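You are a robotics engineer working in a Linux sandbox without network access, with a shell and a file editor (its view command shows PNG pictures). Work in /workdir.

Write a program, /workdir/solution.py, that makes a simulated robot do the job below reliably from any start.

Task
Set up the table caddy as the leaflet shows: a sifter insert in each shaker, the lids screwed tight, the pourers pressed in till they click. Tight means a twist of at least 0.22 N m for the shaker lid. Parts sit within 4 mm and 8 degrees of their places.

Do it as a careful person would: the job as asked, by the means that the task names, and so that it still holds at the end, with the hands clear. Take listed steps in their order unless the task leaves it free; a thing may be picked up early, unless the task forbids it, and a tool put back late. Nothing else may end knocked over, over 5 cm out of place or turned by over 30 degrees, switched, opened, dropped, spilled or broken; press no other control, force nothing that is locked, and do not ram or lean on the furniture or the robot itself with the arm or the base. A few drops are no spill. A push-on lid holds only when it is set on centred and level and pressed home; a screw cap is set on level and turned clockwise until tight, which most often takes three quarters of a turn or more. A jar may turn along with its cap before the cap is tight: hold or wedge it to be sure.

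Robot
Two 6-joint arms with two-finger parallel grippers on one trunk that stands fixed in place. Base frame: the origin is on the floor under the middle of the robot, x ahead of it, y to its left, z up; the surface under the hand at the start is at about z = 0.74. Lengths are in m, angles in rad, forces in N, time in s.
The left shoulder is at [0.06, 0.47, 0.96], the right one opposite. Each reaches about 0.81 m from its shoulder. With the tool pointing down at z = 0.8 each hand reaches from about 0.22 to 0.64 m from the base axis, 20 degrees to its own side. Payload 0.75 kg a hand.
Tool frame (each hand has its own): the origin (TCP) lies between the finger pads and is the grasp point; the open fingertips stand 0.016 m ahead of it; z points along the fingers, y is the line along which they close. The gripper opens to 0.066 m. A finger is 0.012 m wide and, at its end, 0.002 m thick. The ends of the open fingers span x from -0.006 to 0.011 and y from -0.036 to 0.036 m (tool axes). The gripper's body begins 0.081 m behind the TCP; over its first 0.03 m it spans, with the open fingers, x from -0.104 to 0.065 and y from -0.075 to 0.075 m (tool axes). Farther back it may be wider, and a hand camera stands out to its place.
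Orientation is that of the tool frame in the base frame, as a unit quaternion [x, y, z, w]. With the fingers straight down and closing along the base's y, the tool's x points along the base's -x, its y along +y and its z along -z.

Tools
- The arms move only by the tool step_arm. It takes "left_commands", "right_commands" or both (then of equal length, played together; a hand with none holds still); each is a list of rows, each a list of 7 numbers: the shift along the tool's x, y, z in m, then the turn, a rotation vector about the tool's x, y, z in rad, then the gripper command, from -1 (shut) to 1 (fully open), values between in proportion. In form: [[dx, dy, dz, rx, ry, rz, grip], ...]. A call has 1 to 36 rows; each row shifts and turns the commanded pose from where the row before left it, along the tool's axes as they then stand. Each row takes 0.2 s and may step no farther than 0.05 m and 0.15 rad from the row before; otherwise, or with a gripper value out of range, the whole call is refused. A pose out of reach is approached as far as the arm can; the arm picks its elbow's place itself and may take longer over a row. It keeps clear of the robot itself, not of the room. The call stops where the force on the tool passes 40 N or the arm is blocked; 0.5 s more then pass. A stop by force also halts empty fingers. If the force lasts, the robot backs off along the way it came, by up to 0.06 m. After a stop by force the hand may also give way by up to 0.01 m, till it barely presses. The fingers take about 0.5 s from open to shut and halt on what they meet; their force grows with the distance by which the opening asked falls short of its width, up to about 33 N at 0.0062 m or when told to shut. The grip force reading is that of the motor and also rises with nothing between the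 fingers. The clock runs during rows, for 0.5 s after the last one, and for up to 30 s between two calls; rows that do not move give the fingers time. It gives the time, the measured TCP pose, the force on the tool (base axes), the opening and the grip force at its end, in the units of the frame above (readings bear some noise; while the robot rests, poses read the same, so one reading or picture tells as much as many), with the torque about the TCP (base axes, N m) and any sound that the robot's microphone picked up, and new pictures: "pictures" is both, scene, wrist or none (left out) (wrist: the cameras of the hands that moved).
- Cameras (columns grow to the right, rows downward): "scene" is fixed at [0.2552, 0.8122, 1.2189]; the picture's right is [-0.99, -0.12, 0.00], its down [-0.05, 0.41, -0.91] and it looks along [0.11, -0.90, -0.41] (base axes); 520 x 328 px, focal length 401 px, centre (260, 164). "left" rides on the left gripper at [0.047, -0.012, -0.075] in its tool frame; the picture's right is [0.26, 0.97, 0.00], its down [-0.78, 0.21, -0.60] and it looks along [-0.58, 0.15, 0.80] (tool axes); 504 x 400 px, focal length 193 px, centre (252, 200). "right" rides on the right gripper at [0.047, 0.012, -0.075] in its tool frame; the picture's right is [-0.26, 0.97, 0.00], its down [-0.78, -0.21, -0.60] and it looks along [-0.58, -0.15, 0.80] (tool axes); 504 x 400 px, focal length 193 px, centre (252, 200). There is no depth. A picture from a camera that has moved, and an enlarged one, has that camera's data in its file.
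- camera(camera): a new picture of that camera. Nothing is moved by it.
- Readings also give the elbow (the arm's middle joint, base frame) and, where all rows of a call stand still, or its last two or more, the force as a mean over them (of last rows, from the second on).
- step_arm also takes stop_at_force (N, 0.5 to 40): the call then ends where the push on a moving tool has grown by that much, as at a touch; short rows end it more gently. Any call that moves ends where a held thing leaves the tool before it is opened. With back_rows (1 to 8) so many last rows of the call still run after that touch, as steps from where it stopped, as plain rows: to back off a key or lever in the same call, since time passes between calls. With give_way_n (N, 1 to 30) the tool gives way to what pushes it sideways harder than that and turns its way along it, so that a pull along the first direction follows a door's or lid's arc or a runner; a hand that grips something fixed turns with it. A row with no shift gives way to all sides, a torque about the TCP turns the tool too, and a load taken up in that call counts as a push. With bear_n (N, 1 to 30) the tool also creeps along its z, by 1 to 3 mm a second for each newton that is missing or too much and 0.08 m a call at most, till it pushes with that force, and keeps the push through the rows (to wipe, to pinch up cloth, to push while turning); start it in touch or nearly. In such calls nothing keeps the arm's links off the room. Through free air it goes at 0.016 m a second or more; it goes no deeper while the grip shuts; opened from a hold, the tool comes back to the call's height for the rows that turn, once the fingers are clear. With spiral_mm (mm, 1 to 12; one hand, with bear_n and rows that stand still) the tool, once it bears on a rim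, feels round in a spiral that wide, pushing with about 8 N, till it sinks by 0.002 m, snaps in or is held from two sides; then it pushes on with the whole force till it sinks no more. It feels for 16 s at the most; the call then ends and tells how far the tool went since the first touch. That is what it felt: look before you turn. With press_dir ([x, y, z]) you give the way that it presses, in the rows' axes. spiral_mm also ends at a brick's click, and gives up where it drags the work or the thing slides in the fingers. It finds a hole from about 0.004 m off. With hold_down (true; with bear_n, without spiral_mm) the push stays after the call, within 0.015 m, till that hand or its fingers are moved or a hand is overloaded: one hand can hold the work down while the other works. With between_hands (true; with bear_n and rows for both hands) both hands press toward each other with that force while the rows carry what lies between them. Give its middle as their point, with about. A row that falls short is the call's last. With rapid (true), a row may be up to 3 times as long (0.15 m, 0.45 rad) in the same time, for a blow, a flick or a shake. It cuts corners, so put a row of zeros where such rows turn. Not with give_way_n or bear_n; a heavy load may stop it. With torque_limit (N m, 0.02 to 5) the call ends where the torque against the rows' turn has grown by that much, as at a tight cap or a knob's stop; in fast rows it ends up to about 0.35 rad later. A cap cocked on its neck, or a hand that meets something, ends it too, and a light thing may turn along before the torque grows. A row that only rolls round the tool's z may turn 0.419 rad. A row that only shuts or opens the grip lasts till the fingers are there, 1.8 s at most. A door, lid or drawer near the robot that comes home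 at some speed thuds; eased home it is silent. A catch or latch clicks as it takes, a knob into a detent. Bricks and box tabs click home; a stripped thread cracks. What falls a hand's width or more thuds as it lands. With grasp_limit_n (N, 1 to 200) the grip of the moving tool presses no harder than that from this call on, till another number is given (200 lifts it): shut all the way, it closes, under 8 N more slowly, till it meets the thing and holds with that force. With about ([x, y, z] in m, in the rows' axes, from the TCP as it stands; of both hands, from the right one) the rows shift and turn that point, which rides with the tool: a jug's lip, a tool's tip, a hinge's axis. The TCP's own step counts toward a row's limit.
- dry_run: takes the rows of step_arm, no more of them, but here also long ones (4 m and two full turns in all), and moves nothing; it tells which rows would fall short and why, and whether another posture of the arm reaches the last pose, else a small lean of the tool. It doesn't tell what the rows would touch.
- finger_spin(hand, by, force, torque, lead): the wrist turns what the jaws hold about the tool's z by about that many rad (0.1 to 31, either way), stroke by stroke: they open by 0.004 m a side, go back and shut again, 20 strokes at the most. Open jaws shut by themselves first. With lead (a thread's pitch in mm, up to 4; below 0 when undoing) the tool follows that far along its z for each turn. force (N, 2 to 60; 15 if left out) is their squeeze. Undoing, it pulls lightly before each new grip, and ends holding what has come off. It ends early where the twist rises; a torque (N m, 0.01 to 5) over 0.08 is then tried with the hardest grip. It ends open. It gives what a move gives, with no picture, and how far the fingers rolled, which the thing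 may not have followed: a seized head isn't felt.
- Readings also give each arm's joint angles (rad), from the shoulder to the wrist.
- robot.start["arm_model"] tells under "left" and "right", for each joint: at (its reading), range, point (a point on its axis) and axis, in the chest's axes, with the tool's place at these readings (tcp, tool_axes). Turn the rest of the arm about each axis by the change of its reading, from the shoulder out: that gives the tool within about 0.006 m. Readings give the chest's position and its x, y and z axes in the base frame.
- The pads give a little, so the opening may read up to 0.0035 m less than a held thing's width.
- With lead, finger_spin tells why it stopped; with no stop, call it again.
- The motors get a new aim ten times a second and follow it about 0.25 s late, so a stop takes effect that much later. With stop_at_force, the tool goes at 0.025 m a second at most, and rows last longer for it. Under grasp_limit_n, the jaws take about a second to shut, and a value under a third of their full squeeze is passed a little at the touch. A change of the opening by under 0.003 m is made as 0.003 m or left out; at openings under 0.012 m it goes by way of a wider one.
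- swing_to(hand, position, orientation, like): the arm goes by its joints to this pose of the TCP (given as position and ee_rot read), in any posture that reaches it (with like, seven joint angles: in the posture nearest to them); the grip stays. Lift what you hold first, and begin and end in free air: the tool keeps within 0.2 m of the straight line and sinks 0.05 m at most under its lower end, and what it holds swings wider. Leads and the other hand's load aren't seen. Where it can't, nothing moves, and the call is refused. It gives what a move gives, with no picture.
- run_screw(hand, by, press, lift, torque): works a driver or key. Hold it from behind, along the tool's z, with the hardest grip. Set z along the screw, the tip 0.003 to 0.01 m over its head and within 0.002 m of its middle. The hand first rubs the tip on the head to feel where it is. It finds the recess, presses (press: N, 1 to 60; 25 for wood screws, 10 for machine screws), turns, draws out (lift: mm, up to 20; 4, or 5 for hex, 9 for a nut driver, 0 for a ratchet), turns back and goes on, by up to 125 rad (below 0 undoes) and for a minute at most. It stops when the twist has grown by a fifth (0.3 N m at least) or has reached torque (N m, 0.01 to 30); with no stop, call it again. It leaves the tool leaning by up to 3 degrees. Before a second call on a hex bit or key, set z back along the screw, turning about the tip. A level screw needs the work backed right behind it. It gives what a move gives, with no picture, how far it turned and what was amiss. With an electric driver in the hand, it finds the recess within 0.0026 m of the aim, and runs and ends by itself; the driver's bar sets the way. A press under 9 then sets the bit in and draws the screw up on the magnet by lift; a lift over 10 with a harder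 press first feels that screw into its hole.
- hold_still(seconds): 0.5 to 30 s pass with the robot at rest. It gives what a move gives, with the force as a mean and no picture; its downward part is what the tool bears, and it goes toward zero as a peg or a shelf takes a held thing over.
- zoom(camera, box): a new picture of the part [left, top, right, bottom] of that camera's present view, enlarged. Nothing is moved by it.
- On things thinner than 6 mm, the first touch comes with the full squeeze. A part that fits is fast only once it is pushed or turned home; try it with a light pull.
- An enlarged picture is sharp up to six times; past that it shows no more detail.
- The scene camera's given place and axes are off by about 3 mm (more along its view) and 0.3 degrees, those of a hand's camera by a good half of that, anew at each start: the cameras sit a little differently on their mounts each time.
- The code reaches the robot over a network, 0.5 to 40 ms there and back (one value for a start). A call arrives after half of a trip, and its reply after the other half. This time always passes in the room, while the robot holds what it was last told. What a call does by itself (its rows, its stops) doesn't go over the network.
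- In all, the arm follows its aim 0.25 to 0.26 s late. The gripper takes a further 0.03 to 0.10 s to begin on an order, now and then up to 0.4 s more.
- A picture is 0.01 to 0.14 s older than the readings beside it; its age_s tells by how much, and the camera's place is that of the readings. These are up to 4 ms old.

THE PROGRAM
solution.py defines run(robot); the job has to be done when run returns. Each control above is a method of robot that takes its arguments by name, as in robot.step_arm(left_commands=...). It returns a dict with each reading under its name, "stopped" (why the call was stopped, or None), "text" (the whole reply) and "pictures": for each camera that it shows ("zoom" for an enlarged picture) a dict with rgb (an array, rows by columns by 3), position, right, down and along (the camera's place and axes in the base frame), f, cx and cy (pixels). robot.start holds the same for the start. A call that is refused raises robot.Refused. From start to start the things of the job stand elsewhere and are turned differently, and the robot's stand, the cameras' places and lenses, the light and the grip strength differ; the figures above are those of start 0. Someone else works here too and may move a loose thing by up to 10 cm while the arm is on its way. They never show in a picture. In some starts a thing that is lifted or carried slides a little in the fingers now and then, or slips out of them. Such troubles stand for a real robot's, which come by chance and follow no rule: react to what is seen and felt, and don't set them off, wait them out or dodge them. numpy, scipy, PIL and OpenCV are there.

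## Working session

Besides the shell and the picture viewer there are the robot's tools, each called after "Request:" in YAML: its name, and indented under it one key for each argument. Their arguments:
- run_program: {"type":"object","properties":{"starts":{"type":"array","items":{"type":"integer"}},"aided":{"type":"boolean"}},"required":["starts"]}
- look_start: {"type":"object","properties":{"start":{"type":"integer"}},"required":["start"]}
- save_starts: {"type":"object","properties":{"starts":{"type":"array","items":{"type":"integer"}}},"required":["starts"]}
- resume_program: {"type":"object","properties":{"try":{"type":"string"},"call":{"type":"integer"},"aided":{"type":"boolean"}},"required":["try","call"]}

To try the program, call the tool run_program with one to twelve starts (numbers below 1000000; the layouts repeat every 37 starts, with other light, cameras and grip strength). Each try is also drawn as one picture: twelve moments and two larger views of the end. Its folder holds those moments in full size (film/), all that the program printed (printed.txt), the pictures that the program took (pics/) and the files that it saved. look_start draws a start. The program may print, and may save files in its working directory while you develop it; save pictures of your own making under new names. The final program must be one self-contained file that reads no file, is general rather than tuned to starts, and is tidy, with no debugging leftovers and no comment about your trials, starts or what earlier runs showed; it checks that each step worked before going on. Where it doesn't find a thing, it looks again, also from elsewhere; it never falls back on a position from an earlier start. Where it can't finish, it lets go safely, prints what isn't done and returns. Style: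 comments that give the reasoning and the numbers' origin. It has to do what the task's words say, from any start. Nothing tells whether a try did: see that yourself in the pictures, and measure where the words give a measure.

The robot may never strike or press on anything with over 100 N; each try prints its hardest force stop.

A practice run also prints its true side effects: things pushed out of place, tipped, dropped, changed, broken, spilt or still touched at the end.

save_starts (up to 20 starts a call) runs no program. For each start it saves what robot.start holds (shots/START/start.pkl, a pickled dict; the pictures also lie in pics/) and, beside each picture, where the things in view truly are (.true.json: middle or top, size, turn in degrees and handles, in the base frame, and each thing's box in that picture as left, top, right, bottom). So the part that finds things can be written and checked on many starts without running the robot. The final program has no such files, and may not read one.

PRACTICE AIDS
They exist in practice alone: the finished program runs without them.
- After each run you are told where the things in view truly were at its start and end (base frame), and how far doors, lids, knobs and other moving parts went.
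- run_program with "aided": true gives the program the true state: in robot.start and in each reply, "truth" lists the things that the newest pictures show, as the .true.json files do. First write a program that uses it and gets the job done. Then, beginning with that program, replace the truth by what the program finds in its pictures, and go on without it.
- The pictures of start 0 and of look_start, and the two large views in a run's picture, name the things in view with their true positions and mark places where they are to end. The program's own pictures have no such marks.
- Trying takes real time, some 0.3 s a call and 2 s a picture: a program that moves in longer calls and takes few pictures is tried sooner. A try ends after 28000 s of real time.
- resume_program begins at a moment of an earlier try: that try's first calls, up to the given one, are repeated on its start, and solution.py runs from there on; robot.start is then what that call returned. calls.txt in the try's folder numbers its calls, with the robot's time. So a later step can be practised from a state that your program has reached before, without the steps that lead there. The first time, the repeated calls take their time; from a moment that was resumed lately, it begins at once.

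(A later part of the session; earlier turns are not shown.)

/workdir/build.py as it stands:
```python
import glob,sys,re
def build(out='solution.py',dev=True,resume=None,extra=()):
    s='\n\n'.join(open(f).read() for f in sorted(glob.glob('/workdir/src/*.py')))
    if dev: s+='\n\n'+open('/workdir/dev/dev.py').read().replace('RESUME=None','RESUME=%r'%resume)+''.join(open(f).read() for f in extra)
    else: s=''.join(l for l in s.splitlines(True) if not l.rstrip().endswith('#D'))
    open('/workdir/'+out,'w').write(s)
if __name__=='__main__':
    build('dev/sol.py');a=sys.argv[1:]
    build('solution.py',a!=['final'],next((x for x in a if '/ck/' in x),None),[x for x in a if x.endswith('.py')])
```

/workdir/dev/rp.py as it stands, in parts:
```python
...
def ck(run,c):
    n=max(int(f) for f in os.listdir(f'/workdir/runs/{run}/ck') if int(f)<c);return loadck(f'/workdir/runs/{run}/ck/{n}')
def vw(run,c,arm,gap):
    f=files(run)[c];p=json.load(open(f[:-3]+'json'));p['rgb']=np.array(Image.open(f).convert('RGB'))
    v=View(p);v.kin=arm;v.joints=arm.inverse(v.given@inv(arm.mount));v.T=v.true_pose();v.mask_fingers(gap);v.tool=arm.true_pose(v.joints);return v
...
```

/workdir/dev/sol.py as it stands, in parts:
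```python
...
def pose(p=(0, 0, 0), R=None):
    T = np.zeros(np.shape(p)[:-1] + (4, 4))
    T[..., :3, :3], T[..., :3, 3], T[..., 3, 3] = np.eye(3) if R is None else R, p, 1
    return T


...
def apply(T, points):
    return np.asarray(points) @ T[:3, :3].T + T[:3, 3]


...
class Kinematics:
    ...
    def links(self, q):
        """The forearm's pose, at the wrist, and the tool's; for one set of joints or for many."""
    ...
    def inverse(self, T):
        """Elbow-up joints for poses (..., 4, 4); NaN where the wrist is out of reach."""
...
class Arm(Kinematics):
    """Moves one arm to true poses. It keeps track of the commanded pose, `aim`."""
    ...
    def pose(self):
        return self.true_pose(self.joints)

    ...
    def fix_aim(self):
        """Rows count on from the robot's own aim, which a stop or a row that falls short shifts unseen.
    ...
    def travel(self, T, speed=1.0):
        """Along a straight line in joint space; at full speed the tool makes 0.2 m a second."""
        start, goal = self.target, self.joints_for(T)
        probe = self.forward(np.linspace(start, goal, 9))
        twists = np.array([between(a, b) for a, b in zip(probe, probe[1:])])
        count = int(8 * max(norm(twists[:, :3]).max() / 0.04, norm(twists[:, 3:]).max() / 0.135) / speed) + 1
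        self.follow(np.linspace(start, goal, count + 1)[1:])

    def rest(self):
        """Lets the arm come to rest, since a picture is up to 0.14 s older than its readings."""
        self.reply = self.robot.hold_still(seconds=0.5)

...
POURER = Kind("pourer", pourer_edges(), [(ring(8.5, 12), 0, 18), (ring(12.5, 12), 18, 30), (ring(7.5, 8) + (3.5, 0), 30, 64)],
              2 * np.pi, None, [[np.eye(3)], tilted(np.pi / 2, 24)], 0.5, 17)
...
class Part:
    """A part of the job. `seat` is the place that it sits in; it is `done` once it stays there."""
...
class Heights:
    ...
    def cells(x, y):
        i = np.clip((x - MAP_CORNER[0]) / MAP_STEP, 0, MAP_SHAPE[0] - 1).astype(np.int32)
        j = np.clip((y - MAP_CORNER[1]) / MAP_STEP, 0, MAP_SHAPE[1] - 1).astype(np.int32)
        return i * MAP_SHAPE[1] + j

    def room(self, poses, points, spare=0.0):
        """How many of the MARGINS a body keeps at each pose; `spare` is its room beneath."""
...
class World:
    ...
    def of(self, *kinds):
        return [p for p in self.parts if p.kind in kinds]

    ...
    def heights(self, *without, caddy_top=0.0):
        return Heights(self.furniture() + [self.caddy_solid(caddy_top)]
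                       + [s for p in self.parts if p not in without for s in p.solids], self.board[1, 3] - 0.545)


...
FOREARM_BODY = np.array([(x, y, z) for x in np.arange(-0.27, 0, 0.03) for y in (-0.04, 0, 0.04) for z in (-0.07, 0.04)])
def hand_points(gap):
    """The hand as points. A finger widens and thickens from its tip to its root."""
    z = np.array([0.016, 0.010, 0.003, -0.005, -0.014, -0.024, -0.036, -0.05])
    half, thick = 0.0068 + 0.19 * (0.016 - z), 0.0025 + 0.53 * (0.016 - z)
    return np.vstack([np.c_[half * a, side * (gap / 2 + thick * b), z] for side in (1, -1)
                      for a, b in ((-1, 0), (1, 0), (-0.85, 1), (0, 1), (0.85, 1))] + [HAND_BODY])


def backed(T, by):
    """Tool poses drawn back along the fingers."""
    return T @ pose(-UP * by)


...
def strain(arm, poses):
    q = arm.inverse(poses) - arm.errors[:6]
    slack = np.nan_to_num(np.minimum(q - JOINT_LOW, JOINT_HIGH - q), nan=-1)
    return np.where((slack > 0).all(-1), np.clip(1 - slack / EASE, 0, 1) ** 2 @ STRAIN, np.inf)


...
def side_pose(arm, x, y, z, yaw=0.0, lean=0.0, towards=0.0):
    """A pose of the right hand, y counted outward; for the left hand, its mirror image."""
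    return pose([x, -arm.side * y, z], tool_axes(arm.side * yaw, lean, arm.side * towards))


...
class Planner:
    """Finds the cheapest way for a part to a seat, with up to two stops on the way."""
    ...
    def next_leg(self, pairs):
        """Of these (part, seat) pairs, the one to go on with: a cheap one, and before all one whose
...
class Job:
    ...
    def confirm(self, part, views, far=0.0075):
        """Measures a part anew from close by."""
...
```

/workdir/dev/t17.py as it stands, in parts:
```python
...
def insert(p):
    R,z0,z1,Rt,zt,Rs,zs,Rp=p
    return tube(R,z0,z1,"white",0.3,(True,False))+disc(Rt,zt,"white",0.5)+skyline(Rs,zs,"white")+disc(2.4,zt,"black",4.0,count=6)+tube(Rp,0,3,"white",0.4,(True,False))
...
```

Request:
run_program:
  starts: [147,148,149,150,152,153,154,156]
  aided: true

```text
start 147: the program ran to its end; ended at 727 s after 690 calls; force stops 0; side effects: none; picture: runs/045_start147/film.png
truly, at the start (base frame, m): wooden caddy block middle [0.475, -0.02, 0.768], turned -90.0 degrees; chilli flakes shaker middle [0.404, 0.294, 0.793], turned -88.0 degrees; sifter insert middle [0.465, 0.307, 0.76], turned -90.0 degrees; oregano shaker middle [0.527, 0.227, 0.793], turned 155.0 degrees; sifter insert middle [0.465, 0.171, 0.76], turned -90.0 degrees; hard cheese shaker middle [0.545, 0.375, 0.793], turned -90.0 degrees; sifter insert middle [0.614, 0.325, 0.754], turned 100.0 degrees; salt shaker middle [0.295, 0.232, 0.793], turned 99.0 degrees; sifter insert middle [0.614, 0.395, 0.754], turned 138.0 degrees; olive oil cruet middle [0.371, -0.56, 0.762], turned -144.0 degrees; chilli oil cruet middle [0.706, -0.5, 0.762], turned 114.0 degrees; vinegar cruet middle [0.597, -0.387, 0.815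], turned 178.0 degrees; toothpick pot middle [0.333, -0.376, 0.785], turned -90.0 degrees; table card middle [0.453, -0.35, 0.808], turned -90.0 degrees; shaker lid middle [0.292, 0.045, 0.764], turned 97.0 degrees; shaker lid middle [0.384, 0.218, 0.764], turned -132.0 degrees
truly, at the end (base frame, m): wooden caddy block middle [0.474, -0.021, 0.768], turned -90.0 degrees; chilli flakes shaker middle [0.404, 0.294, 0.793], turned -88.0 degrees; sifter insert middle [0.465, 0.307, 0.76], turned -90.0 degrees; oregano shaker middle [0.527, 0.227, 0.793], turned 155.0 degrees; sifter insert middle [0.465, 0.171, 0.76], turned -90.0 degrees; hard cheese shaker middle [0.545, 0.375, 0.793], turned -90.0 degrees; salt shaker middle [0.295, 0.232, 0.793], turned 100.0 degrees; sifter insert middle [0.615, 0.395, 0.754], turned 138.0 degrees; olive oil cruet middle [0.504, 0.084, 0.823], turned -178.0 degrees; chilli oil cruet middle [0.505, 0.015, 0.823], turned 180.0 degrees; vinegar cruet middle [0.504, -0.056, 0.823], turned -178.0 degrees; toothpick pot middle [0.333, -0.376, 0.785], turned -90.0 degrees; shaker lid middle [0.292, 0.045, 0.764], turned 97.0 degrees; shaker lid middle [0.384, 0.218, 0.764], turned -132.0 degrees; shaker lid middle [0.447, 0.383, 0.764], turned -129.0 degrees; shaker lid middle [0.296, 0.333, 0.764], turned -116.0 degrees
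t 726 cpu 33 1 troubles

start 148: the program ran to its end; ended at 589 s after 569 calls; force stops 0; side effects: none; picture: runs/045_start148/film.png
truly, at the start (base frame, m): wooden caddy block middle [0.475, -0.07, 0.768], turned -90.0 degrees; chilli flakes shaker middle [0.545, 0.257, 0.793], turned -90.0 degrees; sifter insert middle [0.465, 0.257, 0.76], turned -90.0 degrees; oregano shaker middle [0.545, 0.121, 0.793], turned -90.0 degrees; sifter insert middle [0.481, 0.107, 0.76], turned 2.0 degrees; hard cheese shaker middle [0.369, 0.124, 0.793], turned -110.0 degrees; sifter insert middle [0.309, 0.238, 0.76], turned 98.0 degrees; salt shaker middle [0.469, 0.314, 0.793], turned 168.0 degrees; sifter insert middle [0.604, 0.26, 0.76], turned 99.0 degrees; olive oil cruet middle [0.603, -0.369, 0.815], turned 180.0 degrees; chilli oil cruet middle [0.559, -0.596, 0.762], turned -91.0 degrees; vinegar cruet middle [0.553, -0.289, 0.815], turned 76.0 degrees; toothpick pot middle [0.508, -0.273, 0.787], turned -31.0 degrees; table card middle [0.453, -0.4, 0.808], turned -90.0 degrees; shaker lid middle [0.296, 0.118, 0.764], turned -103.0 degrees; shaker lid middle [0.276, -0.026, 0.76], turned 131.0 degrees
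truly, at the end (base frame, m): wooden caddy block middle [0.474, -0.071, 0.768], turned -90.0 degrees; chilli flakes shaker middle [0.545, 0.257, 0.793], turned -90.0 degrees; sifter insert middle [0.465, 0.257, 0.76], turned -90.0 degrees; oregano shaker middle [0.545, 0.121, 0.793], turned -90.0 degrees; sifter insert middle [0.481, 0.107, 0.76], turned 2.0 degrees; hard cheese shaker middle [0.369, 0.124, 0.793], turned -110.0 degrees; sifter insert middle [0.309, 0.238, 0.76], turned 98.0 degrees; salt shaker middle [0.469, 0.314, 0.793], turned 168.0 degrees; sifter insert middle [0.604, 0.26, 0.76], turned 99.0 degrees; olive oil cruet middle [0.505, 0.034, 0.823], turned -178.0 degrees; chilli oil cruet middle [0.504, -0.036, 0.823], turned -91.0 degrees; vinegar cruet middle [0.503, -0.106, 0.823], turned 92.0 degrees; toothpick pot middle [0.532, -0.27, 0.769], turned -83.0 degrees; table card middle [0.452, -0.4, 0.808], turned -90.0 degrees; shaker lid middle [0.296, 0.118, 0.764], turned -103.0 degrees; shaker lid middle [0.276, -0.026, 0.76], turned 131.0 degrees
t 589 cpu 28 0 troubles

start 149: the program ran to its end; ended at 562 s after 557 calls; force stops 0; side effects: none; picture: runs/045_start149/film.png
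truly, at the start (base frame, m): wooden caddy block middle [0.349, -0.021, 0.768], turned -96.0 degrees; chilli flakes shaker middle [0.453, 0.246, 0.793], turned 81.0 degrees; sifter insert middle [0.447, 0.312, 0.76], turned 169.0 degrees; oregano shaker middle [0.545, 0.171, 0.793], turned -90.0 degrees; sifter insert middle [0.465, 0.171, 0.76], turned -90.0 degrees; hard cheese shaker middle [0.545, 0.375, 0.793], turned -90.0 degrees; sifter insert middle [0.465, 0.375, 0.76], turned -90.0 degrees; salt shaker middle [0.522, 0.235, 0.793], turned 172.0 degrees; sifter insert middle [0.315, 0.309, 0.76], turned -60.0 degrees; olive oil cruet middle [0.558, -0.347, 0.815], turned 13.0 degrees; chilli oil cruet middle [0.31, -0.253, 0.815], turned 15.0 degrees; vinegar cruet middle [0.404, -0.443, 0.815], turned 134.0 degrees; toothpick pot middle [0.427, -0.272, 0.789], turned -145.0 degrees; table card middle [0.453, -0.35, 0.808], turned -90.0 degrees; shaker lid middle [0.309, 0.431, 0.759], turned -138.0 degrees; shaker lid middle [0.385, 0.171, 0.764], turned -90.0 degrees
truly, at the end (base frame, m): wooden caddy block middle [0.349, -0.021, 0.768], turned -96.0 degrees; chilli flakes shaker middle [0.453, 0.246, 0.793], turned 81.0 degrees; sifter insert middle [0.447, 0.312, 0.76], turned 169.0 degrees; oregano shaker middle [0.545, 0.171, 0.793], turned -90.0 degrees; sifter insert middle [0.465, 0.171, 0.76], turned -90.0 degrees; hard cheese shaker middle [0.545, 0.375, 0.793], turned -90.0 degrees; sifter insert middle [0.465, 0.375, 0.76], turned -90.0 degrees; salt shaker middle [0.522, 0.235, 0.793], turned 172.0 degrees; sifter insert middle [0.315, 0.309, 0.76], turned -60.0 degrees; olive oil cruet middle [0.39, 0.081, 0.823], turned -6.0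 degrees; chilli oil cruet middle [0.382, 0.011, 0.823], turned -4.0 degrees; vinegar cruet middle [0.375, -0.059, 0.823], turned 87.0 degrees; toothpick pot middle [0.428, -0.272, 0.789], turned -145.0 degrees; table card middle [0.452, -0.35, 0.808], turned -90.0 degrees; shaker lid middle [0.309, 0.431, 0.759], turned -138.0 degrees; shaker lid middle [0.385, 0.171, 0.764], turned -90.0 degrees
t 562 cpu 20 1 troubles

start 150: the program ran to its end; ended at 620 s after 571 calls; force stops 0; side effects: none; picture: runs/045_start150/film.png
truly, at the start (base frame, m): wooden caddy block middle [0.45, 0.028, 0.768], turned -5.0 degrees; chilli flakes shaker middle [0.545, 0.307, 0.793], turned -90.0 degrees; sifter insert middle [0.465, 0.307, 0.76], turned -90.0 degrees; oregano shaker middle [0.545, 0.171, 0.793], turned -90.0 degrees; sifter insert middle [0.465, 0.171, 0.76], turned -90.0 degrees; hard cheese shaker middle [0.545, 0.375, 0.793], turned -90.0 degrees; sifter insert middle [0.465, 0.375, 0.76], turned -90.0 degrees; salt shaker middle [0.653, 0.261, 0.762], turned 0.0 degrees; sifter insert middle [0.383, 0.235, 0.76], turned -67.0 degrees; olive oil cruet middle [0.562, -0.187, 0.815], turned 129.0 degrees; chilli oil cruet middle [0.46, -0.443, 0.815], turned -169.0 degrees; vinegar cruet middle [0.286, -0.323, 0.815], turned 33.0 degrees; toothpick pot middle [0.324, -0.403, 0.785], turned -41.0 degrees; table card middle [0.453, -0.35, 0.808], turned -90.0 degrees; shaker lid middle [0.332, 0.319, 0.764], turned 7.0 degrees; shaker lid middle [0.385, 0.171, 0.764], turned -90.0 degrees
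truly, at the end (base frame, m): wooden caddy block middle [0.45, 0.028, 0.768], turned -5.0 degrees; chilli flakes shaker middle [0.545, 0.307, 0.793], turned -90.0 degrees; sifter insert middle [0.465, 0.307, 0.76], turned -90.0 degrees; oregano shaker middle [0.545, 0.171, 0.793], turned -90.0 degrees; sifter insert middle [0.465, 0.171, 0.76], turned -90.0 degrees; hard cheese shaker middle [0.545, 0.375, 0.793], turned -90.0 degrees; sifter insert middle [0.465, 0.375, 0.76], turned -90.0 degrees; salt shaker middle [0.653, 0.261, 0.762], turned 0.0 degrees; sifter insert middle [0.383, 0.235, 0.76], turned -67.0 degrees; olive oil cruet middle [0.348, 0.067, 0.823], turned 178.0 degrees; chilli oil cruet middle [0.417, 0.061, 0.823], turned -5.0 degrees; vinegar cruet middle [0.487, 0.055, 0.823], turned 177.0 degrees; toothpick pot middle [0.324, -0.403, 0.785], turned -41.0 degrees; table card middle [0.452, -0.35, 0.808], turned -90.0 degrees; shaker lid middle [0.332, 0.319, 0.764], turned 7.0 degrees; shaker lid middle [0.385, 0.171, 0.764], turned -90.0 degrees
t 620 cpu 21 0 troubles

start 152: the program ran to its end; ended at 694 s after 651 calls; force stops 0; side effects: none; picture: runs/045_start152/film.png
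truly, at the start (base frame, m): wooden caddy block middle [0.475, -0.02, 0.768], turned -90.0 degrees; chilli flakes shaker middle [0.545, 0.307, 0.793], turned -90.0 degrees; sifter insert middle [0.487, 0.309, 0.76], turned -3.0 degrees; oregano shaker middle [0.545, 0.171, 0.793], turned -90.0 degrees; sifter insert middle [0.446, 0.203, 0.76], turned 22.0 degrees; hard cheese shaker middle [0.513, 0.389, 0.793], turned -16.0 degrees; sifter insert middle [0.275, 0.289, 0.754], turned 165.0 degrees; salt shaker middle [0.545, 0.239, 0.793], turned -90.0 degrees; sifter insert middle [0.372, 0.353, 0.76], turned 31.0 degrees; olive oil cruet middle [0.537, -0.425, 0.815], turned -24.0 degrees; chilli oil cruet middle [0.697, -0.234, 0.762], turned -76.0 degrees; vinegar cruet middle [0.541, -0.217, 0.815], turned -16.0 degrees; toothpick pot middle [0.417, -0.455, 0.785], turned -107.0 degrees; table card middle [0.453, -0.35, 0.808], turned -90.0 degrees; shaker lid middle [0.313, 0.19, 0.764], turned 150.0 degrees; shaker lid middle [0.385, 0.171, 0.764], turned -90.0 degrees
truly, at the end (base frame, m): wooden caddy block middle [0.474, -0.019, 0.768], turned -90.0 degrees; chilli flakes shaker middle [0.545, 0.307, 0.793], turned -90.0 degrees; sifter insert middle [0.487, 0.309, 0.76], turned -3.0 degrees; oregano shaker middle [0.545, 0.171, 0.793], turned -90.0 degrees; sifter insert middle [0.446, 0.203, 0.76], turned 22.0 degrees; hard cheese shaker middle [0.513, 0.389, 0.793], turned -16.0 degrees; sifter insert middle [0.275, 0.289, 0.754], turned 165.0 degrees; salt shaker middle [0.545, 0.239, 0.793], turned -90.0 degrees; sifter insert middle [0.372, 0.353, 0.76], turned 31.0 degrees; olive oil cruet middle [0.503, 0.086, 0.823], turned 93.0 degrees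; chilli oil cruet middle [0.503, 0.016, 0.823], turned 3.0 degrees; vinegar cruet middle [0.503, -0.054, 0.823], turned -89.0 degrees; toothpick pot middle [0.417, -0.455, 0.785], turned -107.0 degrees; table card middle [0.452, -0.349, 0.808], turned -91.0 degrees; shaker lid middle [0.313, 0.19, 0.764], turned 150.0 degrees; shaker lid middle [0.385, 0.171, 0.764], turned -90.0 degrees
t 694 cpu 30 2 troubles

start 153: the program ran to its end; ended at 516 s after 530 calls; force stops 0; side effects: none; picture: runs/045_start153/film.png
truly, at the start (base frame, m): wooden caddy block middle [0.475, -0.12, 0.768], turned -90.0 degrees; chilli flakes shaker middle [0.545, 0.207, 0.793], turned -90.0 degrees; sifter insert middle [0.397, 0.196, 0.76], turned -77.0 degrees; oregano shaker middle [0.533, 0.068, 0.793], turned 95.0 degrees; sifter insert middle [0.465, 0.071, 0.76], turned -90.0 degrees; hard cheese shaker middle [0.545, 0.275, 0.793], turned -90.0 degrees; sifter insert middle [0.363, 0.272, 0.76], turned 127.0 degrees; salt shaker middle [0.57, 0.141, 0.793], turned 177.0 degrees; sifter insert middle [0.465, 0.139, 0.76], turned -90.0 degrees; olive oil cruet middle [0.298, -0.383, 0.815], turned -46.0 degrees; chilli oil cruet middle [0.589, -0.546, 0.815], turned 162.0 degrees; vinegar cruet middle [0.288, -0.504, 0.815], turned 82.0 degrees; toothpick pot middle [0.321, -0.304, 0.785], turned -113.0 degrees; table card middle [0.453, -0.45, 0.808], turned -90.0 degrees; shaker lid middle [0.32, 0.023, 0.764], turned -127.0 degrees; shaker lid middle [0.277, -0.063, 0.761], turned 166.0 degrees
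truly, at the end (base frame, m): wooden caddy block middle [0.474, -0.121, 0.768], turned -90.0 degrees; chilli flakes shaker middle [0.545, 0.207, 0.793], turned -90.0 degrees; sifter insert middle [0.397, 0.196, 0.76], turned -77.0 degrees; oregano shaker middle [0.533, 0.068, 0.793], turned 95.0 degrees; sifter insert middle [0.465, 0.071, 0.76], turned -90.0 degrees; hard cheese shaker middle [0.545, 0.275, 0.793], turned -90.0 degrees; sifter insert middle [0.363, 0.272, 0.76], turned 127.0 degrees; salt shaker middle [0.57, 0.141, 0.793], turned 177.0 degrees; sifter insert middle [0.465, 0.139, 0.76], turned -90.0 degrees; olive oil cruet middle [0.504, -0.016, 0.823], turned -177.0 degrees; chilli oil cruet middle [0.504, -0.086, 0.823], turned -177.0 degrees; vinegar cruet middle [0.503, -0.156, 0.823], turned -90.0 degrees; toothpick pot middle [0.321, -0.304, 0.785], turned -113.0 degrees; table card middle [0.458, -0.45, 0.808], turned -91.0 degrees; shaker lid middle [0.32, 0.023, 0.764], turned -127.0 degrees; shaker lid middle [0.277, -0.063, 0.76], turned 167.0 degrees
t 516 cpu 18 1 troubles

start 154: the program ran to its end; ended at 535 s after 541 calls; force stops 0; side effects: none; picture: runs/045_start154/film.png
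truly, at the start (base frame, m): wooden caddy block middle [0.497, -0.025, 0.768], turned 92.0 degrees; chilli flakes shaker middle [0.545, 0.307, 0.793], turned -90.0 degrees; sifter insert middle [0.465, 0.307, 0.76], turned -90.0 degrees; oregano shaker middle [0.545, 0.171, 0.793], turned -90.0 degrees; sifter insert middle [0.465, 0.171, 0.76], turned -90.0 degrees; hard cheese shaker middle [0.671, 0.304, 0.768], turned 93.0 degrees; sifter insert middle [0.4, 0.378, 0.76], turned 97.0 degrees; salt shaker middle [0.459, 0.234, 0.793], turned -75.0 degrees; sifter insert middle [0.546, 0.382, 0.76], turned 75.0 degrees; olive oil cruet middle [0.297, -0.323, 0.815], turned -170.0 degrees; chilli oil cruet middle [0.421, -0.432, 0.815], turned 89.0 degrees; vinegar cruet middle [0.536, -0.412, 0.815], turned 44.0 degrees; toothpick pot middle [0.525, -0.339, 0.785], turned -59.0 degrees; table card middle [0.453, -0.35, 0.808], turned -90.0 degrees; shaker lid middle [0.328, 0.276, 0.764], turned 159.0 degrees; shaker lid middle [0.308, 0.086, 0.764], turned 76.0 degrees
truly, at the end (base frame, m): wooden caddy block middle [0.495, -0.026, 0.768], turned 91.0 degrees; chilli flakes shaker middle [0.545, 0.307, 0.793], turned -90.0 degrees; sifter insert middle [0.465, 0.307, 0.76], turned -90.0 degrees; oregano shaker middle [0.545, 0.171, 0.793], turned -90.0 degrees; sifter insert middle [0.465, 0.171, 0.76], turned -90.0 degrees; hard cheese shaker middle [0.671, 0.304, 0.768], turned 93.0 degrees; sifter insert middle [0.4, 0.378, 0.76], turned 97.0 degrees; salt shaker middle [0.459, 0.234, 0.793], turned -75.0 degrees; sifter insert middle [0.546, 0.382, 0.76], turned 75.0 degrees; olive oil cruet middle [0.467, -0.131, 0.823], turned 0.0 degrees; chilli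 oil cruet middle [0.466, -0.061, 0.823], turned 4.0 degrees; vinegar cruet middle [0.465, 0.008, 0.823], turned 4.0 degrees; toothpick pot middle [0.525, -0.339, 0.785], turned -59.0 degrees; table card middle [0.451, -0.35, 0.808], turned -90.0 degrees; shaker lid middle [0.328, 0.276, 0.764], turned 159.0 degrees; shaker lid middle [0.308, 0.086, 0.764], turned 76.0 degrees
t 535 cpu 18 1 troubles

start 156: the program ran to its end; ended at 658 s after 639 calls; force stops 0; side effects: none; picture: runs/045_start156/film.png
truly, at the start (base frame, m): wooden caddy block middle [0.482, -0.083, 0.768], turned 13.0 degrees; chilli flakes shaker middle [0.595, 0.307, 0.793], turned -90.0 degrees; sifter insert middle [0.515, 0.307, 0.76], turned -90.0 degrees; oregano shaker middle [0.595, 0.171, 0.793], turned -90.0 degrees; sifter insert middle [0.451, 0.196, 0.76], turned -166.0 degrees; hard cheese shaker middle [0.445, 0.264, 0.793], turned -55.0 degrees; sifter insert middle [0.515, 0.375, 0.76], turned -90.0 degrees; salt shaker middle [0.725, 0.394, 0.762], turned 3.0 degrees; sifter insert middle [0.538, 0.233, 0.76], turned -152.0 degrees; olive oil cruet middle [0.542, -0.454, 0.815], turned 68.0 degrees; chilli oil cruet middle [0.444, -0.543, 0.768], turned -180.0 degrees; vinegar cruet middle [0.351, -0.304, 0.815], turned -126.0 degrees; toothpick pot middle [0.626, -0.513, 0.755], turned 0.0 degrees; table card middle [0.503, -0.35, 0.808], turned -90.0 degrees; shaker lid middle [0.36, 0.259, 0.764], turned -141.0 degrees; shaker lid middle [0.354, 0.162, 0.764], turned 79.0 degrees
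truly, at the end (base frame, m): wooden caddy block middle [0.482, -0.084, 0.768], turned 13.0 degrees; chilli flakes shaker middle [0.595, 0.307, 0.793], turned -90.0 degrees; sifter insert middle [0.515, 0.307, 0.76], turned -90.0 degrees; oregano shaker middle [0.595, 0.171, 0.793], turned -90.0 degrees; sifter insert middle [0.451, 0.196, 0.76], turned -166.0 degrees; hard cheese shaker middle [0.445, 0.264, 0.793], turned -55.0 degrees; sifter insert middle [0.515, 0.375, 0.76], turned -90.0 degrees; salt shaker middle [0.725, 0.394, 0.762], turned 3.0 degrees; sifter insert middle [0.538, 0.233, 0.76], turned -152.0 degrees; olive oil cruet middle [0.372, -0.079, 0.823], turned -74.0 degrees; chilli oil cruet middle [0.441, -0.063, 0.823], turned -76.0 degrees; vinegar cruet middle [0.509, -0.047, 0.823], turned -164.0 degrees; toothpick pot middle [0.626, -0.513, 0.755], turned 0.0 degrees; table card middle [0.502, -0.351, 0.808], turned -89.0 degrees; shaker lid middle [0.36, 0.259, 0.764], turned -141.0 degrees; shaker lid middle [0.354, 0.162, 0.764], turned 79.0 degrees
t 658 cpu 33 2 troubles
```

```bash
cd /workdir; grep -h -E "TRUE|TROUBLE|ADRIFT|TEXT|torque|cruet|LEG pourer" runs/045_start156/log.txt | cut -c1-170 | head -80; grep -c "TRUE.*None" runs/045*/log.txt;  grep -E "TROUBLE|ADRIFT|TEXT" runs/045*/log.txt | cut -c1-200
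```

```text
272 234 TROUBLE the chilli oil has moved
368 370 TROUBLE the chilli oil has moved
427 435 LEG pourer right 1.66 0.0242 0.024 0.45 [0.424 -0.372 0.790] vinegar [0.507 -0.048 0.866]
434 443   TRUE aimed None
439 447   TRUE gripped None
441 449   TRUE lifted None
446 455   TRUE held None
455 462   TRUE eased None
459 464   TRUE clicked None
468 470   TRUE seated None
474 480   TRUE round None
481 497   TRUE round None
486 502   TRUE round None
486 502 LEG pourer right 1.557 0.0242 0.024 0.3 [0.424 -0.302 0.790] olive oil [0.371 -0.080 0.866]
494 512   TRUE aimed None
499 517   TRUE gripped None
501 518   TRUE lifted None
506 525   TRUE held None
515 531   TRUE eased None
520 534   TRUE clicked None
529 540   TRUE seated None
533 544   TRUE round None
537 550   TRUE round None
542 563   TRUE round None
542 563 LEG pourer right 2.08 0.0242 0.024 0.15 [0.424 -0.231 0.790] chilli oil [0.439 -0.065 0.866]
550 573   TRUE aimed None
555 577   TRUE gripped None
557 578   TRUE lifted None
562 585   TRUE held None
571 591   TRUE eased None
576 594   TRUE clicked None
585 600   TRUE seated None
590 606   TRUE round None
596 617   TRUE round None
602 625   TRUE round None
608 630   TRUE before None
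615 638   TRUE regrip None
617 640   TRUE twisted None
617 640 torque [-0.36, 0.13, -0.06]
622 644   TRUE after None
622 644 cruet {'name': 'vinegar cruet', 'centre': [0.509, -0.047, 0.823], 'size': [0.045, 0.045, 0.122], 'yaw': -164.0, 'tilt': 0, 'foot_top_z': [0.762, 0.884]}
627 647   TRUE before None
632 652   TRUE regrip None
634 655   TRUE twisted None
634 655 torque [0.27, -0.23, -0.16]
639 658   TRUE after None
639 658 cruet {'name': 'olive oil cruet', 'centre': [0.372, -0.079, 0.823], 'size': [0.045, 0.045, 0.122], 'yaw': -74.0, 'tilt': 0, 'foot_top_z': [0.762, 0.884]}
runs/045_start147/log.txt:43
runs/045_start148/log.txt:38
runs/045_start149/log.txt:38
runs/045_start150/log.txt:38
runs/045_start152/log.txt:43
runs/045_start153/log.txt:38
runs/045_start154/log.txt:38
runs/045_start156/log.txt:38
runs/045_start147/log.txt:243 201 TROUBLE the fingers missed the olive oil
runs/045_start149/log.txt:317 268 TROUBLE the pourer needs another grasp
runs/045_start152/log.txt:391 382 TROUBLE the pourer needs another grasp
runs/045_start152/log.txt:491 508 TROUBLE the pourer needs another grasp
runs/045_start153/log.txt:379 361 TROUBLE the pourer needs another grasp
runs/045_start154/log.txt:325 302 TROUBLE the pourer needs another grasp
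runs/045_start156/log.txt:272 234 TROUBLE the chilli oil has moved
runs/045_start156/log.txt:368 370 TROUBLE the chilli oil has moved
```

```bash
cd /workdir; cat > dev/x8.py <<'E'

def run(robot):
    def names(o):
        t=o.get('truth');t=t['things'] if isinstance(t,dict) else t
        return None if t is None else (len(t),[(x['name'][-7:],'box' in x) for x in t][-5:])
    print('start',names(robot.start))
    a=Arm(robot,'right');a.fix_aim();a.travel(side_pose(a,.36,.30,.95,0,.3,0));a.rest();print('rest',names(a.reply))
    o=robot.camera(camera='right');print('cam',names(o))
    for box in ([0,0,252,200],[252,0,504,200],[200,100,300,180]):
        o=robot.zoom(camera='right',box=box);print('zoom',names(o))
    print(o['truth'][-1] if o.get('truth') else None)
E
python3 build.py dev/x8.py
```

```text
(no output)
```

Request:
run_program:
  starts: [147]
  aided: true

```text
start 147: the program ran to its end; ended at 4 s after 7 calls; force stops 0; side effects: none; picture: runs/046_start147/film.png
truly, at the start (base frame, m): wooden caddy block middle [0.475, -0.02, 0.768], turned -90.0 degrees; chilli flakes shaker middle [0.404, 0.294, 0.793], turned -88.0 degrees; sifter insert middle [0.465, 0.307, 0.76], turned -90.0 degrees; oregano shaker middle [0.527, 0.227, 0.793], turned 155.0 degrees; sifter insert middle [0.465, 0.171, 0.76], turned -90.0 degrees; hard cheese shaker middle [0.545, 0.375, 0.793], turned -90.0 degrees; sifter insert middle [0.614, 0.325, 0.754], turned 100.0 degrees; salt shaker middle [0.295, 0.232, 0.793], turned 99.0 degrees; sifter insert middle [0.614, 0.395, 0.754], turned 138.0 degrees; olive oil cruet middle [0.371, -0.56, 0.762], turned -144.0 degrees; chilli oil cruet middle [0.706, -0.5, 0.762], turned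 114.0 degrees; vinegar cruet middle [0.597, -0.387, 0.815], turned 178.0 degrees; toothpick pot middle [0.333, -0.376, 0.785], turned -90.0 degrees; table card middle [0.453, -0.35, 0.808], turned -90.0 degrees; shaker lid middle [0.292, 0.045, 0.764], turned 97.0 degrees; shaker lid middle [0.384, 0.218, 0.764], turned -132.0 degrees
truly, at the end (base frame, m): wooden caddy block middle [0.475, -0.02, 0.768], turned -90.0 degrees; chilli flakes shaker middle [0.404, 0.294, 0.793], turned -88.0 degrees; sifter insert middle [0.465, 0.307, 0.76], turned -90.0 degrees; oregano shaker middle [0.527, 0.227, 0.793], turned 155.0 degrees; sifter insert middle [0.465, 0.171, 0.76], turned -90.0 degrees; hard cheese shaker middle [0.545, 0.375, 0.793], turned -90.0 degrees; sifter insert middle [0.614, 0.325, 0.754], turned 100.0 degrees; salt shaker middle [0.295, 0.232, 0.793], turned 99.0 degrees; sifter insert middle [0.614, 0.395, 0.754], turned 138.0 degrees; olive oil cruet middle [0.371, -0.56, 0.762], turned -144.0 degrees; chilli oil cruet middle [0.706, -0.5, 0.762], turned 114.0 degrees; vinegar cruet middle [0.597, -0.387, 0.815], turned 178.0 degrees; toothpick pot middle [0.333, -0.376, 0.785], turned -90.0 degrees; table card middle [0.453, -0.35, 0.808], turned -90.0 degrees; shaker lid middle [0.292, 0.045, 0.764], turned 97.0 degrees; shaker lid middle [0.384, 0.218, 0.764], turned -132.0 degrees
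start (16, [('r cruet', False), ('ick pot', False), ('le card', False), ('ker lid', False), ('ker lid', False)])
rest (16, [('r cruet', False), ('ick pot', False), ('le card', False), ('ker lid', False), ('ker lid', False)])
cam (16, [('r cruet', False), ('ick pot', False), ('le card', False), ('ker lid', False), ('ker lid', False)])
zoom (16, [('r cruet', False), ('ick pot', False), ('le card', False), ('ker lid', False), ('ker lid', False)])
zoom (16, [('r cruet', False), ('ick pot', False), ('le card', False), ('ker lid', False), ('ker lid', False)])
zoom (16, [('r cruet', False), ('ick pot', False), ('le card', False), ('ker lid', False), ('ker lid', False)])
{'name': 'shaker lid', 'centre': [0.384, 0.218, 0.764], 'size': [0.046, 0.046, 0.02], 'yaw': -132.0, 'tilt': 0, 'foot_top_z': [0.754, 0.774]}
```

```bash
cd /workdir; grep -c "another grasp" runs/043*/log.txt | tr '\n' ' '; for r in 149 152 153 154; do grep -B5 -A7 "another grasp" runs/045_start$r/log.txt | grep -v -E "TRUE|way|ck cpu" | cut -c1-150; echo; done; grep -B9 -A12 "missed the olive" runs/045_start147/log.txt | grep -v -E "TRUE|way|ck cpu"| cut -c1-150; echo; awk '$1<430' runs/045_start156/log.txt | grep -v -E "TRUE|way|ck cpu| dip| in | up "| cut -c1-150
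```

```text
runs/043_start147/log.txt:0 runs/043_start148/log.txt:1 runs/043_start149/log.txt:3 runs/043_start150/log.txt:0 runs/043_start151/log.txt:7 runs/043_start152/log.txt:1 runs/043_start153/log.txt:1 runs/043_start154/log.txt:0 runs/043_start155/log.txt:0 runs/043_start156/log.txt:1 runs/043_start157/log.txt:6 runs/043_start158/log.txt:0 312 262 LEG pourer right 1.82 0.0242 0.024 0.6 [0.372 -0.234 0.790] olive oil [0.389 0.076 0.866]
317 268 confirm pourer 0.6366 [-2.9 0.5 -1.4 0.0 0.0 -1.8]
317 268 TROUBLE the pourer needs another grasp
317 268 LEG pourer right 2.318 0.0242 0.024 0.45 [0.371 -0.374 0.790] olive oil [0.389 0.076 0.866]
322 273 confirm pourer 0.6639 [-3.2 0.5 -1.5 0.0 0.0 -2.6]
325 275 confirm pourer 0.6662 [-0.0 1.5 -1.5 -0.0 0.0 0.5]
327 278 at [0.2 -0.9 -0.5 0.2 0.1 0.2]

387 375 LEG pourer right 4.947 0.0242 0.024 0.6 [0.377 -0.230 0.791] chilli oil [0.507 0.016 0.866]
391 382 confirm pourer 0.666 [-0.2 0.3 -1.3 0.0 0.0 2.5]
391 382 TROUBLE the pourer needs another grasp
391 382 LEG pourer right 4.972 0.0242 0.024 0.6 [0.377 -0.230 0.789] chilli oil [0.507 0.016 0.866]
398 404 confirm pourer 0.6042 [0.9 -1.0 -0.1 0.0 0.0 -0.2]
401 407 confirm pourer 0.6363 [-0.3 -0.0 0.2 0.0 -0.0 -0.0]
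403 409 at [-1.5 3.2 -1.7 -0.3 -0.4 0.4]
--
485 497 LEG pourer right 2.786 0.0242 0.024 0.6 [0.377 -0.300 0.791] chilli oil [0.506 0.015 0.866]
491 508 confirm pourer 0.5854 [1.2 3.2 -1.1 0.0 0.0 -0.8]
491 508 TROUBLE the pourer needs another grasp
491 508 LEG pourer right 3.511 0.0242 0.024 -0.6 [0.379 -0.297 0.789] chilli oil [0.506 0.015 0.866]
496 517 confirm pourer 0.8038 [-0.6 -0.3 -0.2 -0.0 0.0 1.2]
499 519 confirm pourer 0.8576 [-0.2 -0.2 0.5 -0.0 0.0 -0.6]
501 521 at [1.8 0.9 -0.5 -0.2 -0.1 0.3]

374 354 LEG pourer right 1.866 0.0242 0.024 0.45 [0.370 -0.471 0.790] chilli oil [0.501 -0.086 0.866]
379 361 confirm pourer 0.6342 [-0.7 1.5 -1.0 0.0 0.0 1.7]
379 361 TROUBLE the pourer needs another grasp
379 361 LEG pourer right 2.07 0.0242 0.024 0.3 [0.369 -0.470 0.790] chilli oil [0.501 -0.086 0.866]
383 364 confirm pourer 0.7028 [0.3 0.4 -0.5 0.0 0.0 -0.5]
386 366 confirm pourer 0.7143 [-0.1 0.2 -0.4 -0.0 0.0 0.4]
388 369 at [-0.4 0.2 -0.1 0.1 0.2 -0.0]

317 293 LEG pourer right 1.864 0.0242 0.024 0.6 [0.375 -0.303 0.791] vinegar [0.467 0.004 0.866]
322 300 confirm pourer 0.5866 [-0.7 0.0 -0.6 0.0 0.0 3.8]
325 302 confirm pourer 0.6136 [-0.1 -0.4 -0.4 -0.0 0.0 2.2]
325 302 TROUBLE the pourer needs another grasp
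329 306 LEG pourer right 1.865 0.0242 0.024 0.45 [0.374 -0.304 0.790] vinegar [0.467 0.004 0.866]
333 309 confirm pourer 0.6419 [0.1 0.5 -0.2 -0.0 0.0 0.7]
336 311 confirm pourer 0.6514 [0.0 -0.1 0.1 -0.0 0.0 0.1]
338 313 at [0.2 -0.4 -1.0 -0.3 -0.0 -0.0]

229 185 caddy 0.8704 [-1.5 -0.7 0.4 0.1 0.3 -0.4]
231 186 SEATED vinegar vinegar 0.7129 [-0.0 0.5 1.2 1.8 -0.5 2.1]
231 186 LEG olive oil right 9.195 0.045 0.073 -1.95 [0.376 -0.556 0.764] None [0.320 -0.242 0.776]
236 194 confirm olive oil 0.6077 [-0.4 -0.6 1.5 0.0 -0.0 0.1]
239 196 confirm olive oil 0.3196 [-0.2 -0.1 0.8 0.0 0.0 0.2]
241 199 at [0.3 -0.3 -1.2 0.1 0.1 0.4]
243 201 grip 0 0.045 [-0.7 -0.2 -0.6 -0.1 -0.0 -0.2]
243 201 TROUBLE the fingers missed the olive oil
274 234 still olive oil 0.008721
274 234 faint olive oil 1.6 [0.447 -0.534 0.765]
287 259 REFOUND olive oil [0.446 -0.535 0.765] [0.070 0.022 -0.002] -1.696e-06
287 259 LEG olive oil right 7.393 0.045 0.073 -1.8 [0.446 -0.535 0.765] None [0.320 -0.242 0.776]

196 128 focus [20.0 0.0 0.0 -50.0 15.0 -28.0] [6.0 0.0 0.0 0.0 15.0 -48.0]
196 128 found 20 []
196 128 LEG olive oil right 0.04 0.045 0.073 0.3 [0.540 -0.457 0.816] olive oil [0.372 -0.078 0.762]
202 157 confirm olive oil 0.7123 [-0.9 -0.4 -0.9 -0.0 -0.0 1.1]
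205 159 confirm olive oil 0.7274 [-0.1 0.1 0.2 -0.0 -0.0 -0.1]
207 162 at [-0.5 0.0 0.5 0.1 -0.0 -0.2]
209 164 grip 0.0447 0.045 [-0.7 -0.7 -1.5 -0.1 0.1 0.2]
216 176 held 0.7315 [1.6 0.0 -1.5 -0.2 0.3 0.1] 0.0447
218 177 caddy 0.9316 [-0.5 0.3 0.3 -0.1 -0.1 0.0]
230 189 caddy 0.8649 [-0.6 -3.0 0.5 -0.1 -0.1 0.5]
232 190 SEATED olive oil olive oil 0.7402 [-0.3 0.8 -0.5 0.5 0.4 -0.2]
232 190 LEG vinegar right 0.3229 0.045 0.073 0.6 [0.349 -0.305 0.816] vinegar [0.507 -0.049 0.762]
237 196 confirm vinegar 0.6595 [-0.6 0.0 0.7 -0.0 -0.0 0.1]
240 198 confirm vinegar 0.5701 [3.5 -3.2 2.7 -0.0 -0.0 3.1]
242 200 at [-0.8 -0.5 -0.2 0.0 -0.0 -0.1]
244 202 grip 0.045 0.045 [-0.1 0.9 0.5 0.1 0.0 -0.3]
251 210 held 0.7902 [1.1 0.0 -0.1 -0.0 1.8 0.1] 0.045
253 212 caddy 0.8506 [0.3 -0.5 2.3 -0.2 0.3 0.5]
265 223 caddy 0.8347 [-0.7 -0.5 2.5 -0.7 -0.2 -0.5]
267 224 SEATED vinegar vinegar 0.8003 [1.0 -0.7 1.0 -2.2 -0.6 -2.5]
267 224 LEG chilli oil right 12.01 0.0566 0.073 2.1 [0.440 -0.545 0.770] None [0.343 0.049 0.782]
272 234 confirm chilli oil 0.03344 [-0.3 -1.9 0.2 -0.0 -0.0 -2.4]
272 234 TROUBLE the chilli oil has moved
299 271 still chilli oil 0.007398
299 271 faint chilli oil 1.67 [0.381 -0.562 0.764]
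312 296 REFOUND chilli oil [0.380 -0.563 0.763] [-0.060 -0.017 -0.006] 0.04756
312 296 LEG chilli oil right 11.56 0.045 0.038 -1.65 [0.380 -0.563 0.763] None [0.559 -0.198 0.776]
316 301 confirm chilli oil 0.7203 [-1.1 -1.0 1.4 0.0 0.0 0.3]
319 303 confirm chilli oil 0.6982 [-0.1 -0.2 0.7 0.0 0.0 -0.1]
321 305 at [-0.2 -0.2 -0.9 0.3 -0.0 -0.3]
323 308 grip 0.0447 0.045 [-0.1 0.1 0.5 0.1 -0.2 0.4]
329 319 held 0.7275 [0.3 0.5 -1.6 0.1 -0.2 -0.1] 0.0447
331 321 down [-0.6 -1.5 3.8 -0.4 0.3 -0.1]
337 326 confirm chilli oil 0.7843 [0.4 1.7 2.2 0.0 0.0 -0.2]
337 326 LEG chilli oil right 7.644 0.045 0.073 0.9 [0.589 -0.250 0.779] None [0.367 -0.427 0.754]
342 334 confirm chilli oil 0.5648 [-1.8 -0.6 -0.3 0.0 0.0 0.7]
345 337 confirm chilli oil 0.3981 [0.7 -0.1 4.1 0.0 0.0 -1.0]
347 339 at [-0.2 0.9 -1.0 -0.1 0.1 0.1]
349 341 grip 0.0494 0.045 [1.6 0.2 1.6 0.2 -0.1 -0.2]
355 353 held 0.5183 [-2.8 -0.0 3.0 0.0 0.7 0.2] 0.0481
357 355 down [2.3 0.1 2.8 -0.4 -0.6 0.3]
363 360 confirm chilli oil 0.7472 [-1.7 -3.6 1.5 0.0 -0.0 -9.0]
363 360 LEG chilli oil right 1.54 0.0244 0.113 0.3 [0.368 -0.431 0.816] chilli oil [0.439 -0.066 0.762]
368 370 confirm chilli oil 0.2222 [1.6 -1.2 1.6 -0.0 -0.0 -6.6]
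368 370 TROUBLE the chilli oil has moved
393 400 still chilli oil 0.7006
393 400 LEG chilli oil right 1.54 0.0244 0.113 0.3 [0.369 -0.431 0.816] chilli oil [0.439 -0.066 0.762]
397 405 confirm chilli oil 0.6633 [0.5 -0.4 -0.5 -0.0 -0.0 -0.7]
400 407 confirm chilli oil 0.68 [0.3 0.3 0.2 -0.0 -0.0 0.4]
402 409 at [-0.5 0.0 -0.1 -0.0 -0.0 -0.1]
404 411 grip 0.0237 0.0244 [-0.1 -1.0 0.1 -0.4 -0.1 0.2]
411 421 held 0.7844 [1.1 -0.9 -0.7 -0.1 -0.1 0.2] 0.0237
413 422 caddy 0.8297 [0.1 0.9 0.8 0.1 -0.1 0.2]
425 434 caddy 0.7779 [0.0 0.7 1.9 0.1 0.1 -0.1]
427 435 SEATED chilli oil chilli oil 0.7941 [1.1 0.7 -1.0 0.2 -0.6 -0.1]
427 435 LEG pourer right 1.66 0.0242 0.024 0.45 [0.424 -0.372 0.790] vinegar [0.507 -0.048 0.866]
```

```bash
cd /workdir/dev; python3 - <<'E'
import sys;sys.path.insert(0,'..')
E
cat > t66.py <<'E'
from hd import *
for run,c0,c in (('045_start149',312,317),('045_start153',374,379),('045_start152',387,391)):
    job=ck(run,c);W=job.world;seats=W.steps[6];empty=[s for s in seats if not s.filled]
    ghosts=[Part(s.kind,s.pose) for ss in W.steps[:5] for s in ss];W.doubts=[s for p in ghosts for s in p.solids]
    leg=Planner(W,job.arms).next_leg([(p,s) for s in empty for p in W.of(POURER) if not p.done]);part=leg.part;arm=leg.arm;arm.opening=leg.opening
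    print(run,leg.cost,part.middle,leg.opening)
    def show():
        T=part.pose@leg.taking;h=W.heights(part)
        print([h.room(backed(T,b)[None],hand_points(leg.opening),.002)[0] for b in (0,.02,.045)],strain(arm,T),h.room(arm.links(arm.inverse(T[None]))[0],FOREARM_BODY,.005))
        P=apply(T,hand_points(leg.opening));z=h.wide[1][h.cells(P[:,0],P[:,1])];k=np.argsort(P[:,2]-z)[:2];print(hand_points(leg.opening)[k].round(3),P[k].round(3),z[k])
    show();job.confirm(part,[vw(run,c,arm,leg.opening)]);show()
E
python3 t66.py
```

```text
045_start149 1.820451478213073 [ 0.372 -0.234  0.79 ] 0.0382
[np.int64(2), np.int64(2), np.int64(2)] 0.0 [4]
[[ 0.035  0.026 -0.064]
 [ 0.035  0.013 -0.064]] [[ 0.37  -0.311  0.825]
 [ 0.382 -0.307  0.825]] [0.822 0.822]
[np.int64(0), np.int64(1), np.int64(3)] 0.0 [4]
[[ 0.035  0.026 -0.064]
 [ 0.035  0.013 -0.064]] [[ 0.365 -0.31   0.823]
 [ 0.377 -0.306  0.823]] [0.822 0.822]
045_start153 1.8661526775360107 [ 0.37  -0.471  0.79 ] 0.0382
[np.int64(2), np.int64(4), np.int64(4)] 0.20615262787531904 [4]
[[ 0.007  0.019  0.016]
 [ 0.007 -0.019  0.016]] [[ 0.351 -0.475  0.776]
 [ 0.389 -0.477  0.776]] [0.758 0.758]
[np.int64(0), np.int64(4), np.int64(4)] 0.1879679940020959 [4]
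[[-0.024 -0.076 -0.056]
 [ 0.007  0.019  0.016]] [[ 0.445 -0.479  0.853]
 [ 0.35  -0.474  0.775]] [0.859 0.758]
045_start152 4.946826950469987 [ 0.377 -0.23   0.791] 0.0382
[np.int64(2), np.int64(4), np.int64(4)] 0.0 [4]
[[ 0.035  0.026 -0.064]
 [ 0.035  0.013 -0.064]] [[ 0.367 -0.306  0.826]
 [ 0.38  -0.303  0.826]] [0.823 0.823]
[np.int64(0), np.int64(3), np.int64(3)] 0.0 [4]
[[ 0.046  0.026 -0.064]
 [ 0.035  0.026 -0.064]] [[ 0.372 -0.315  0.818]
 [ 0.37  -0.306  0.824]] [0.823 0.823]
```

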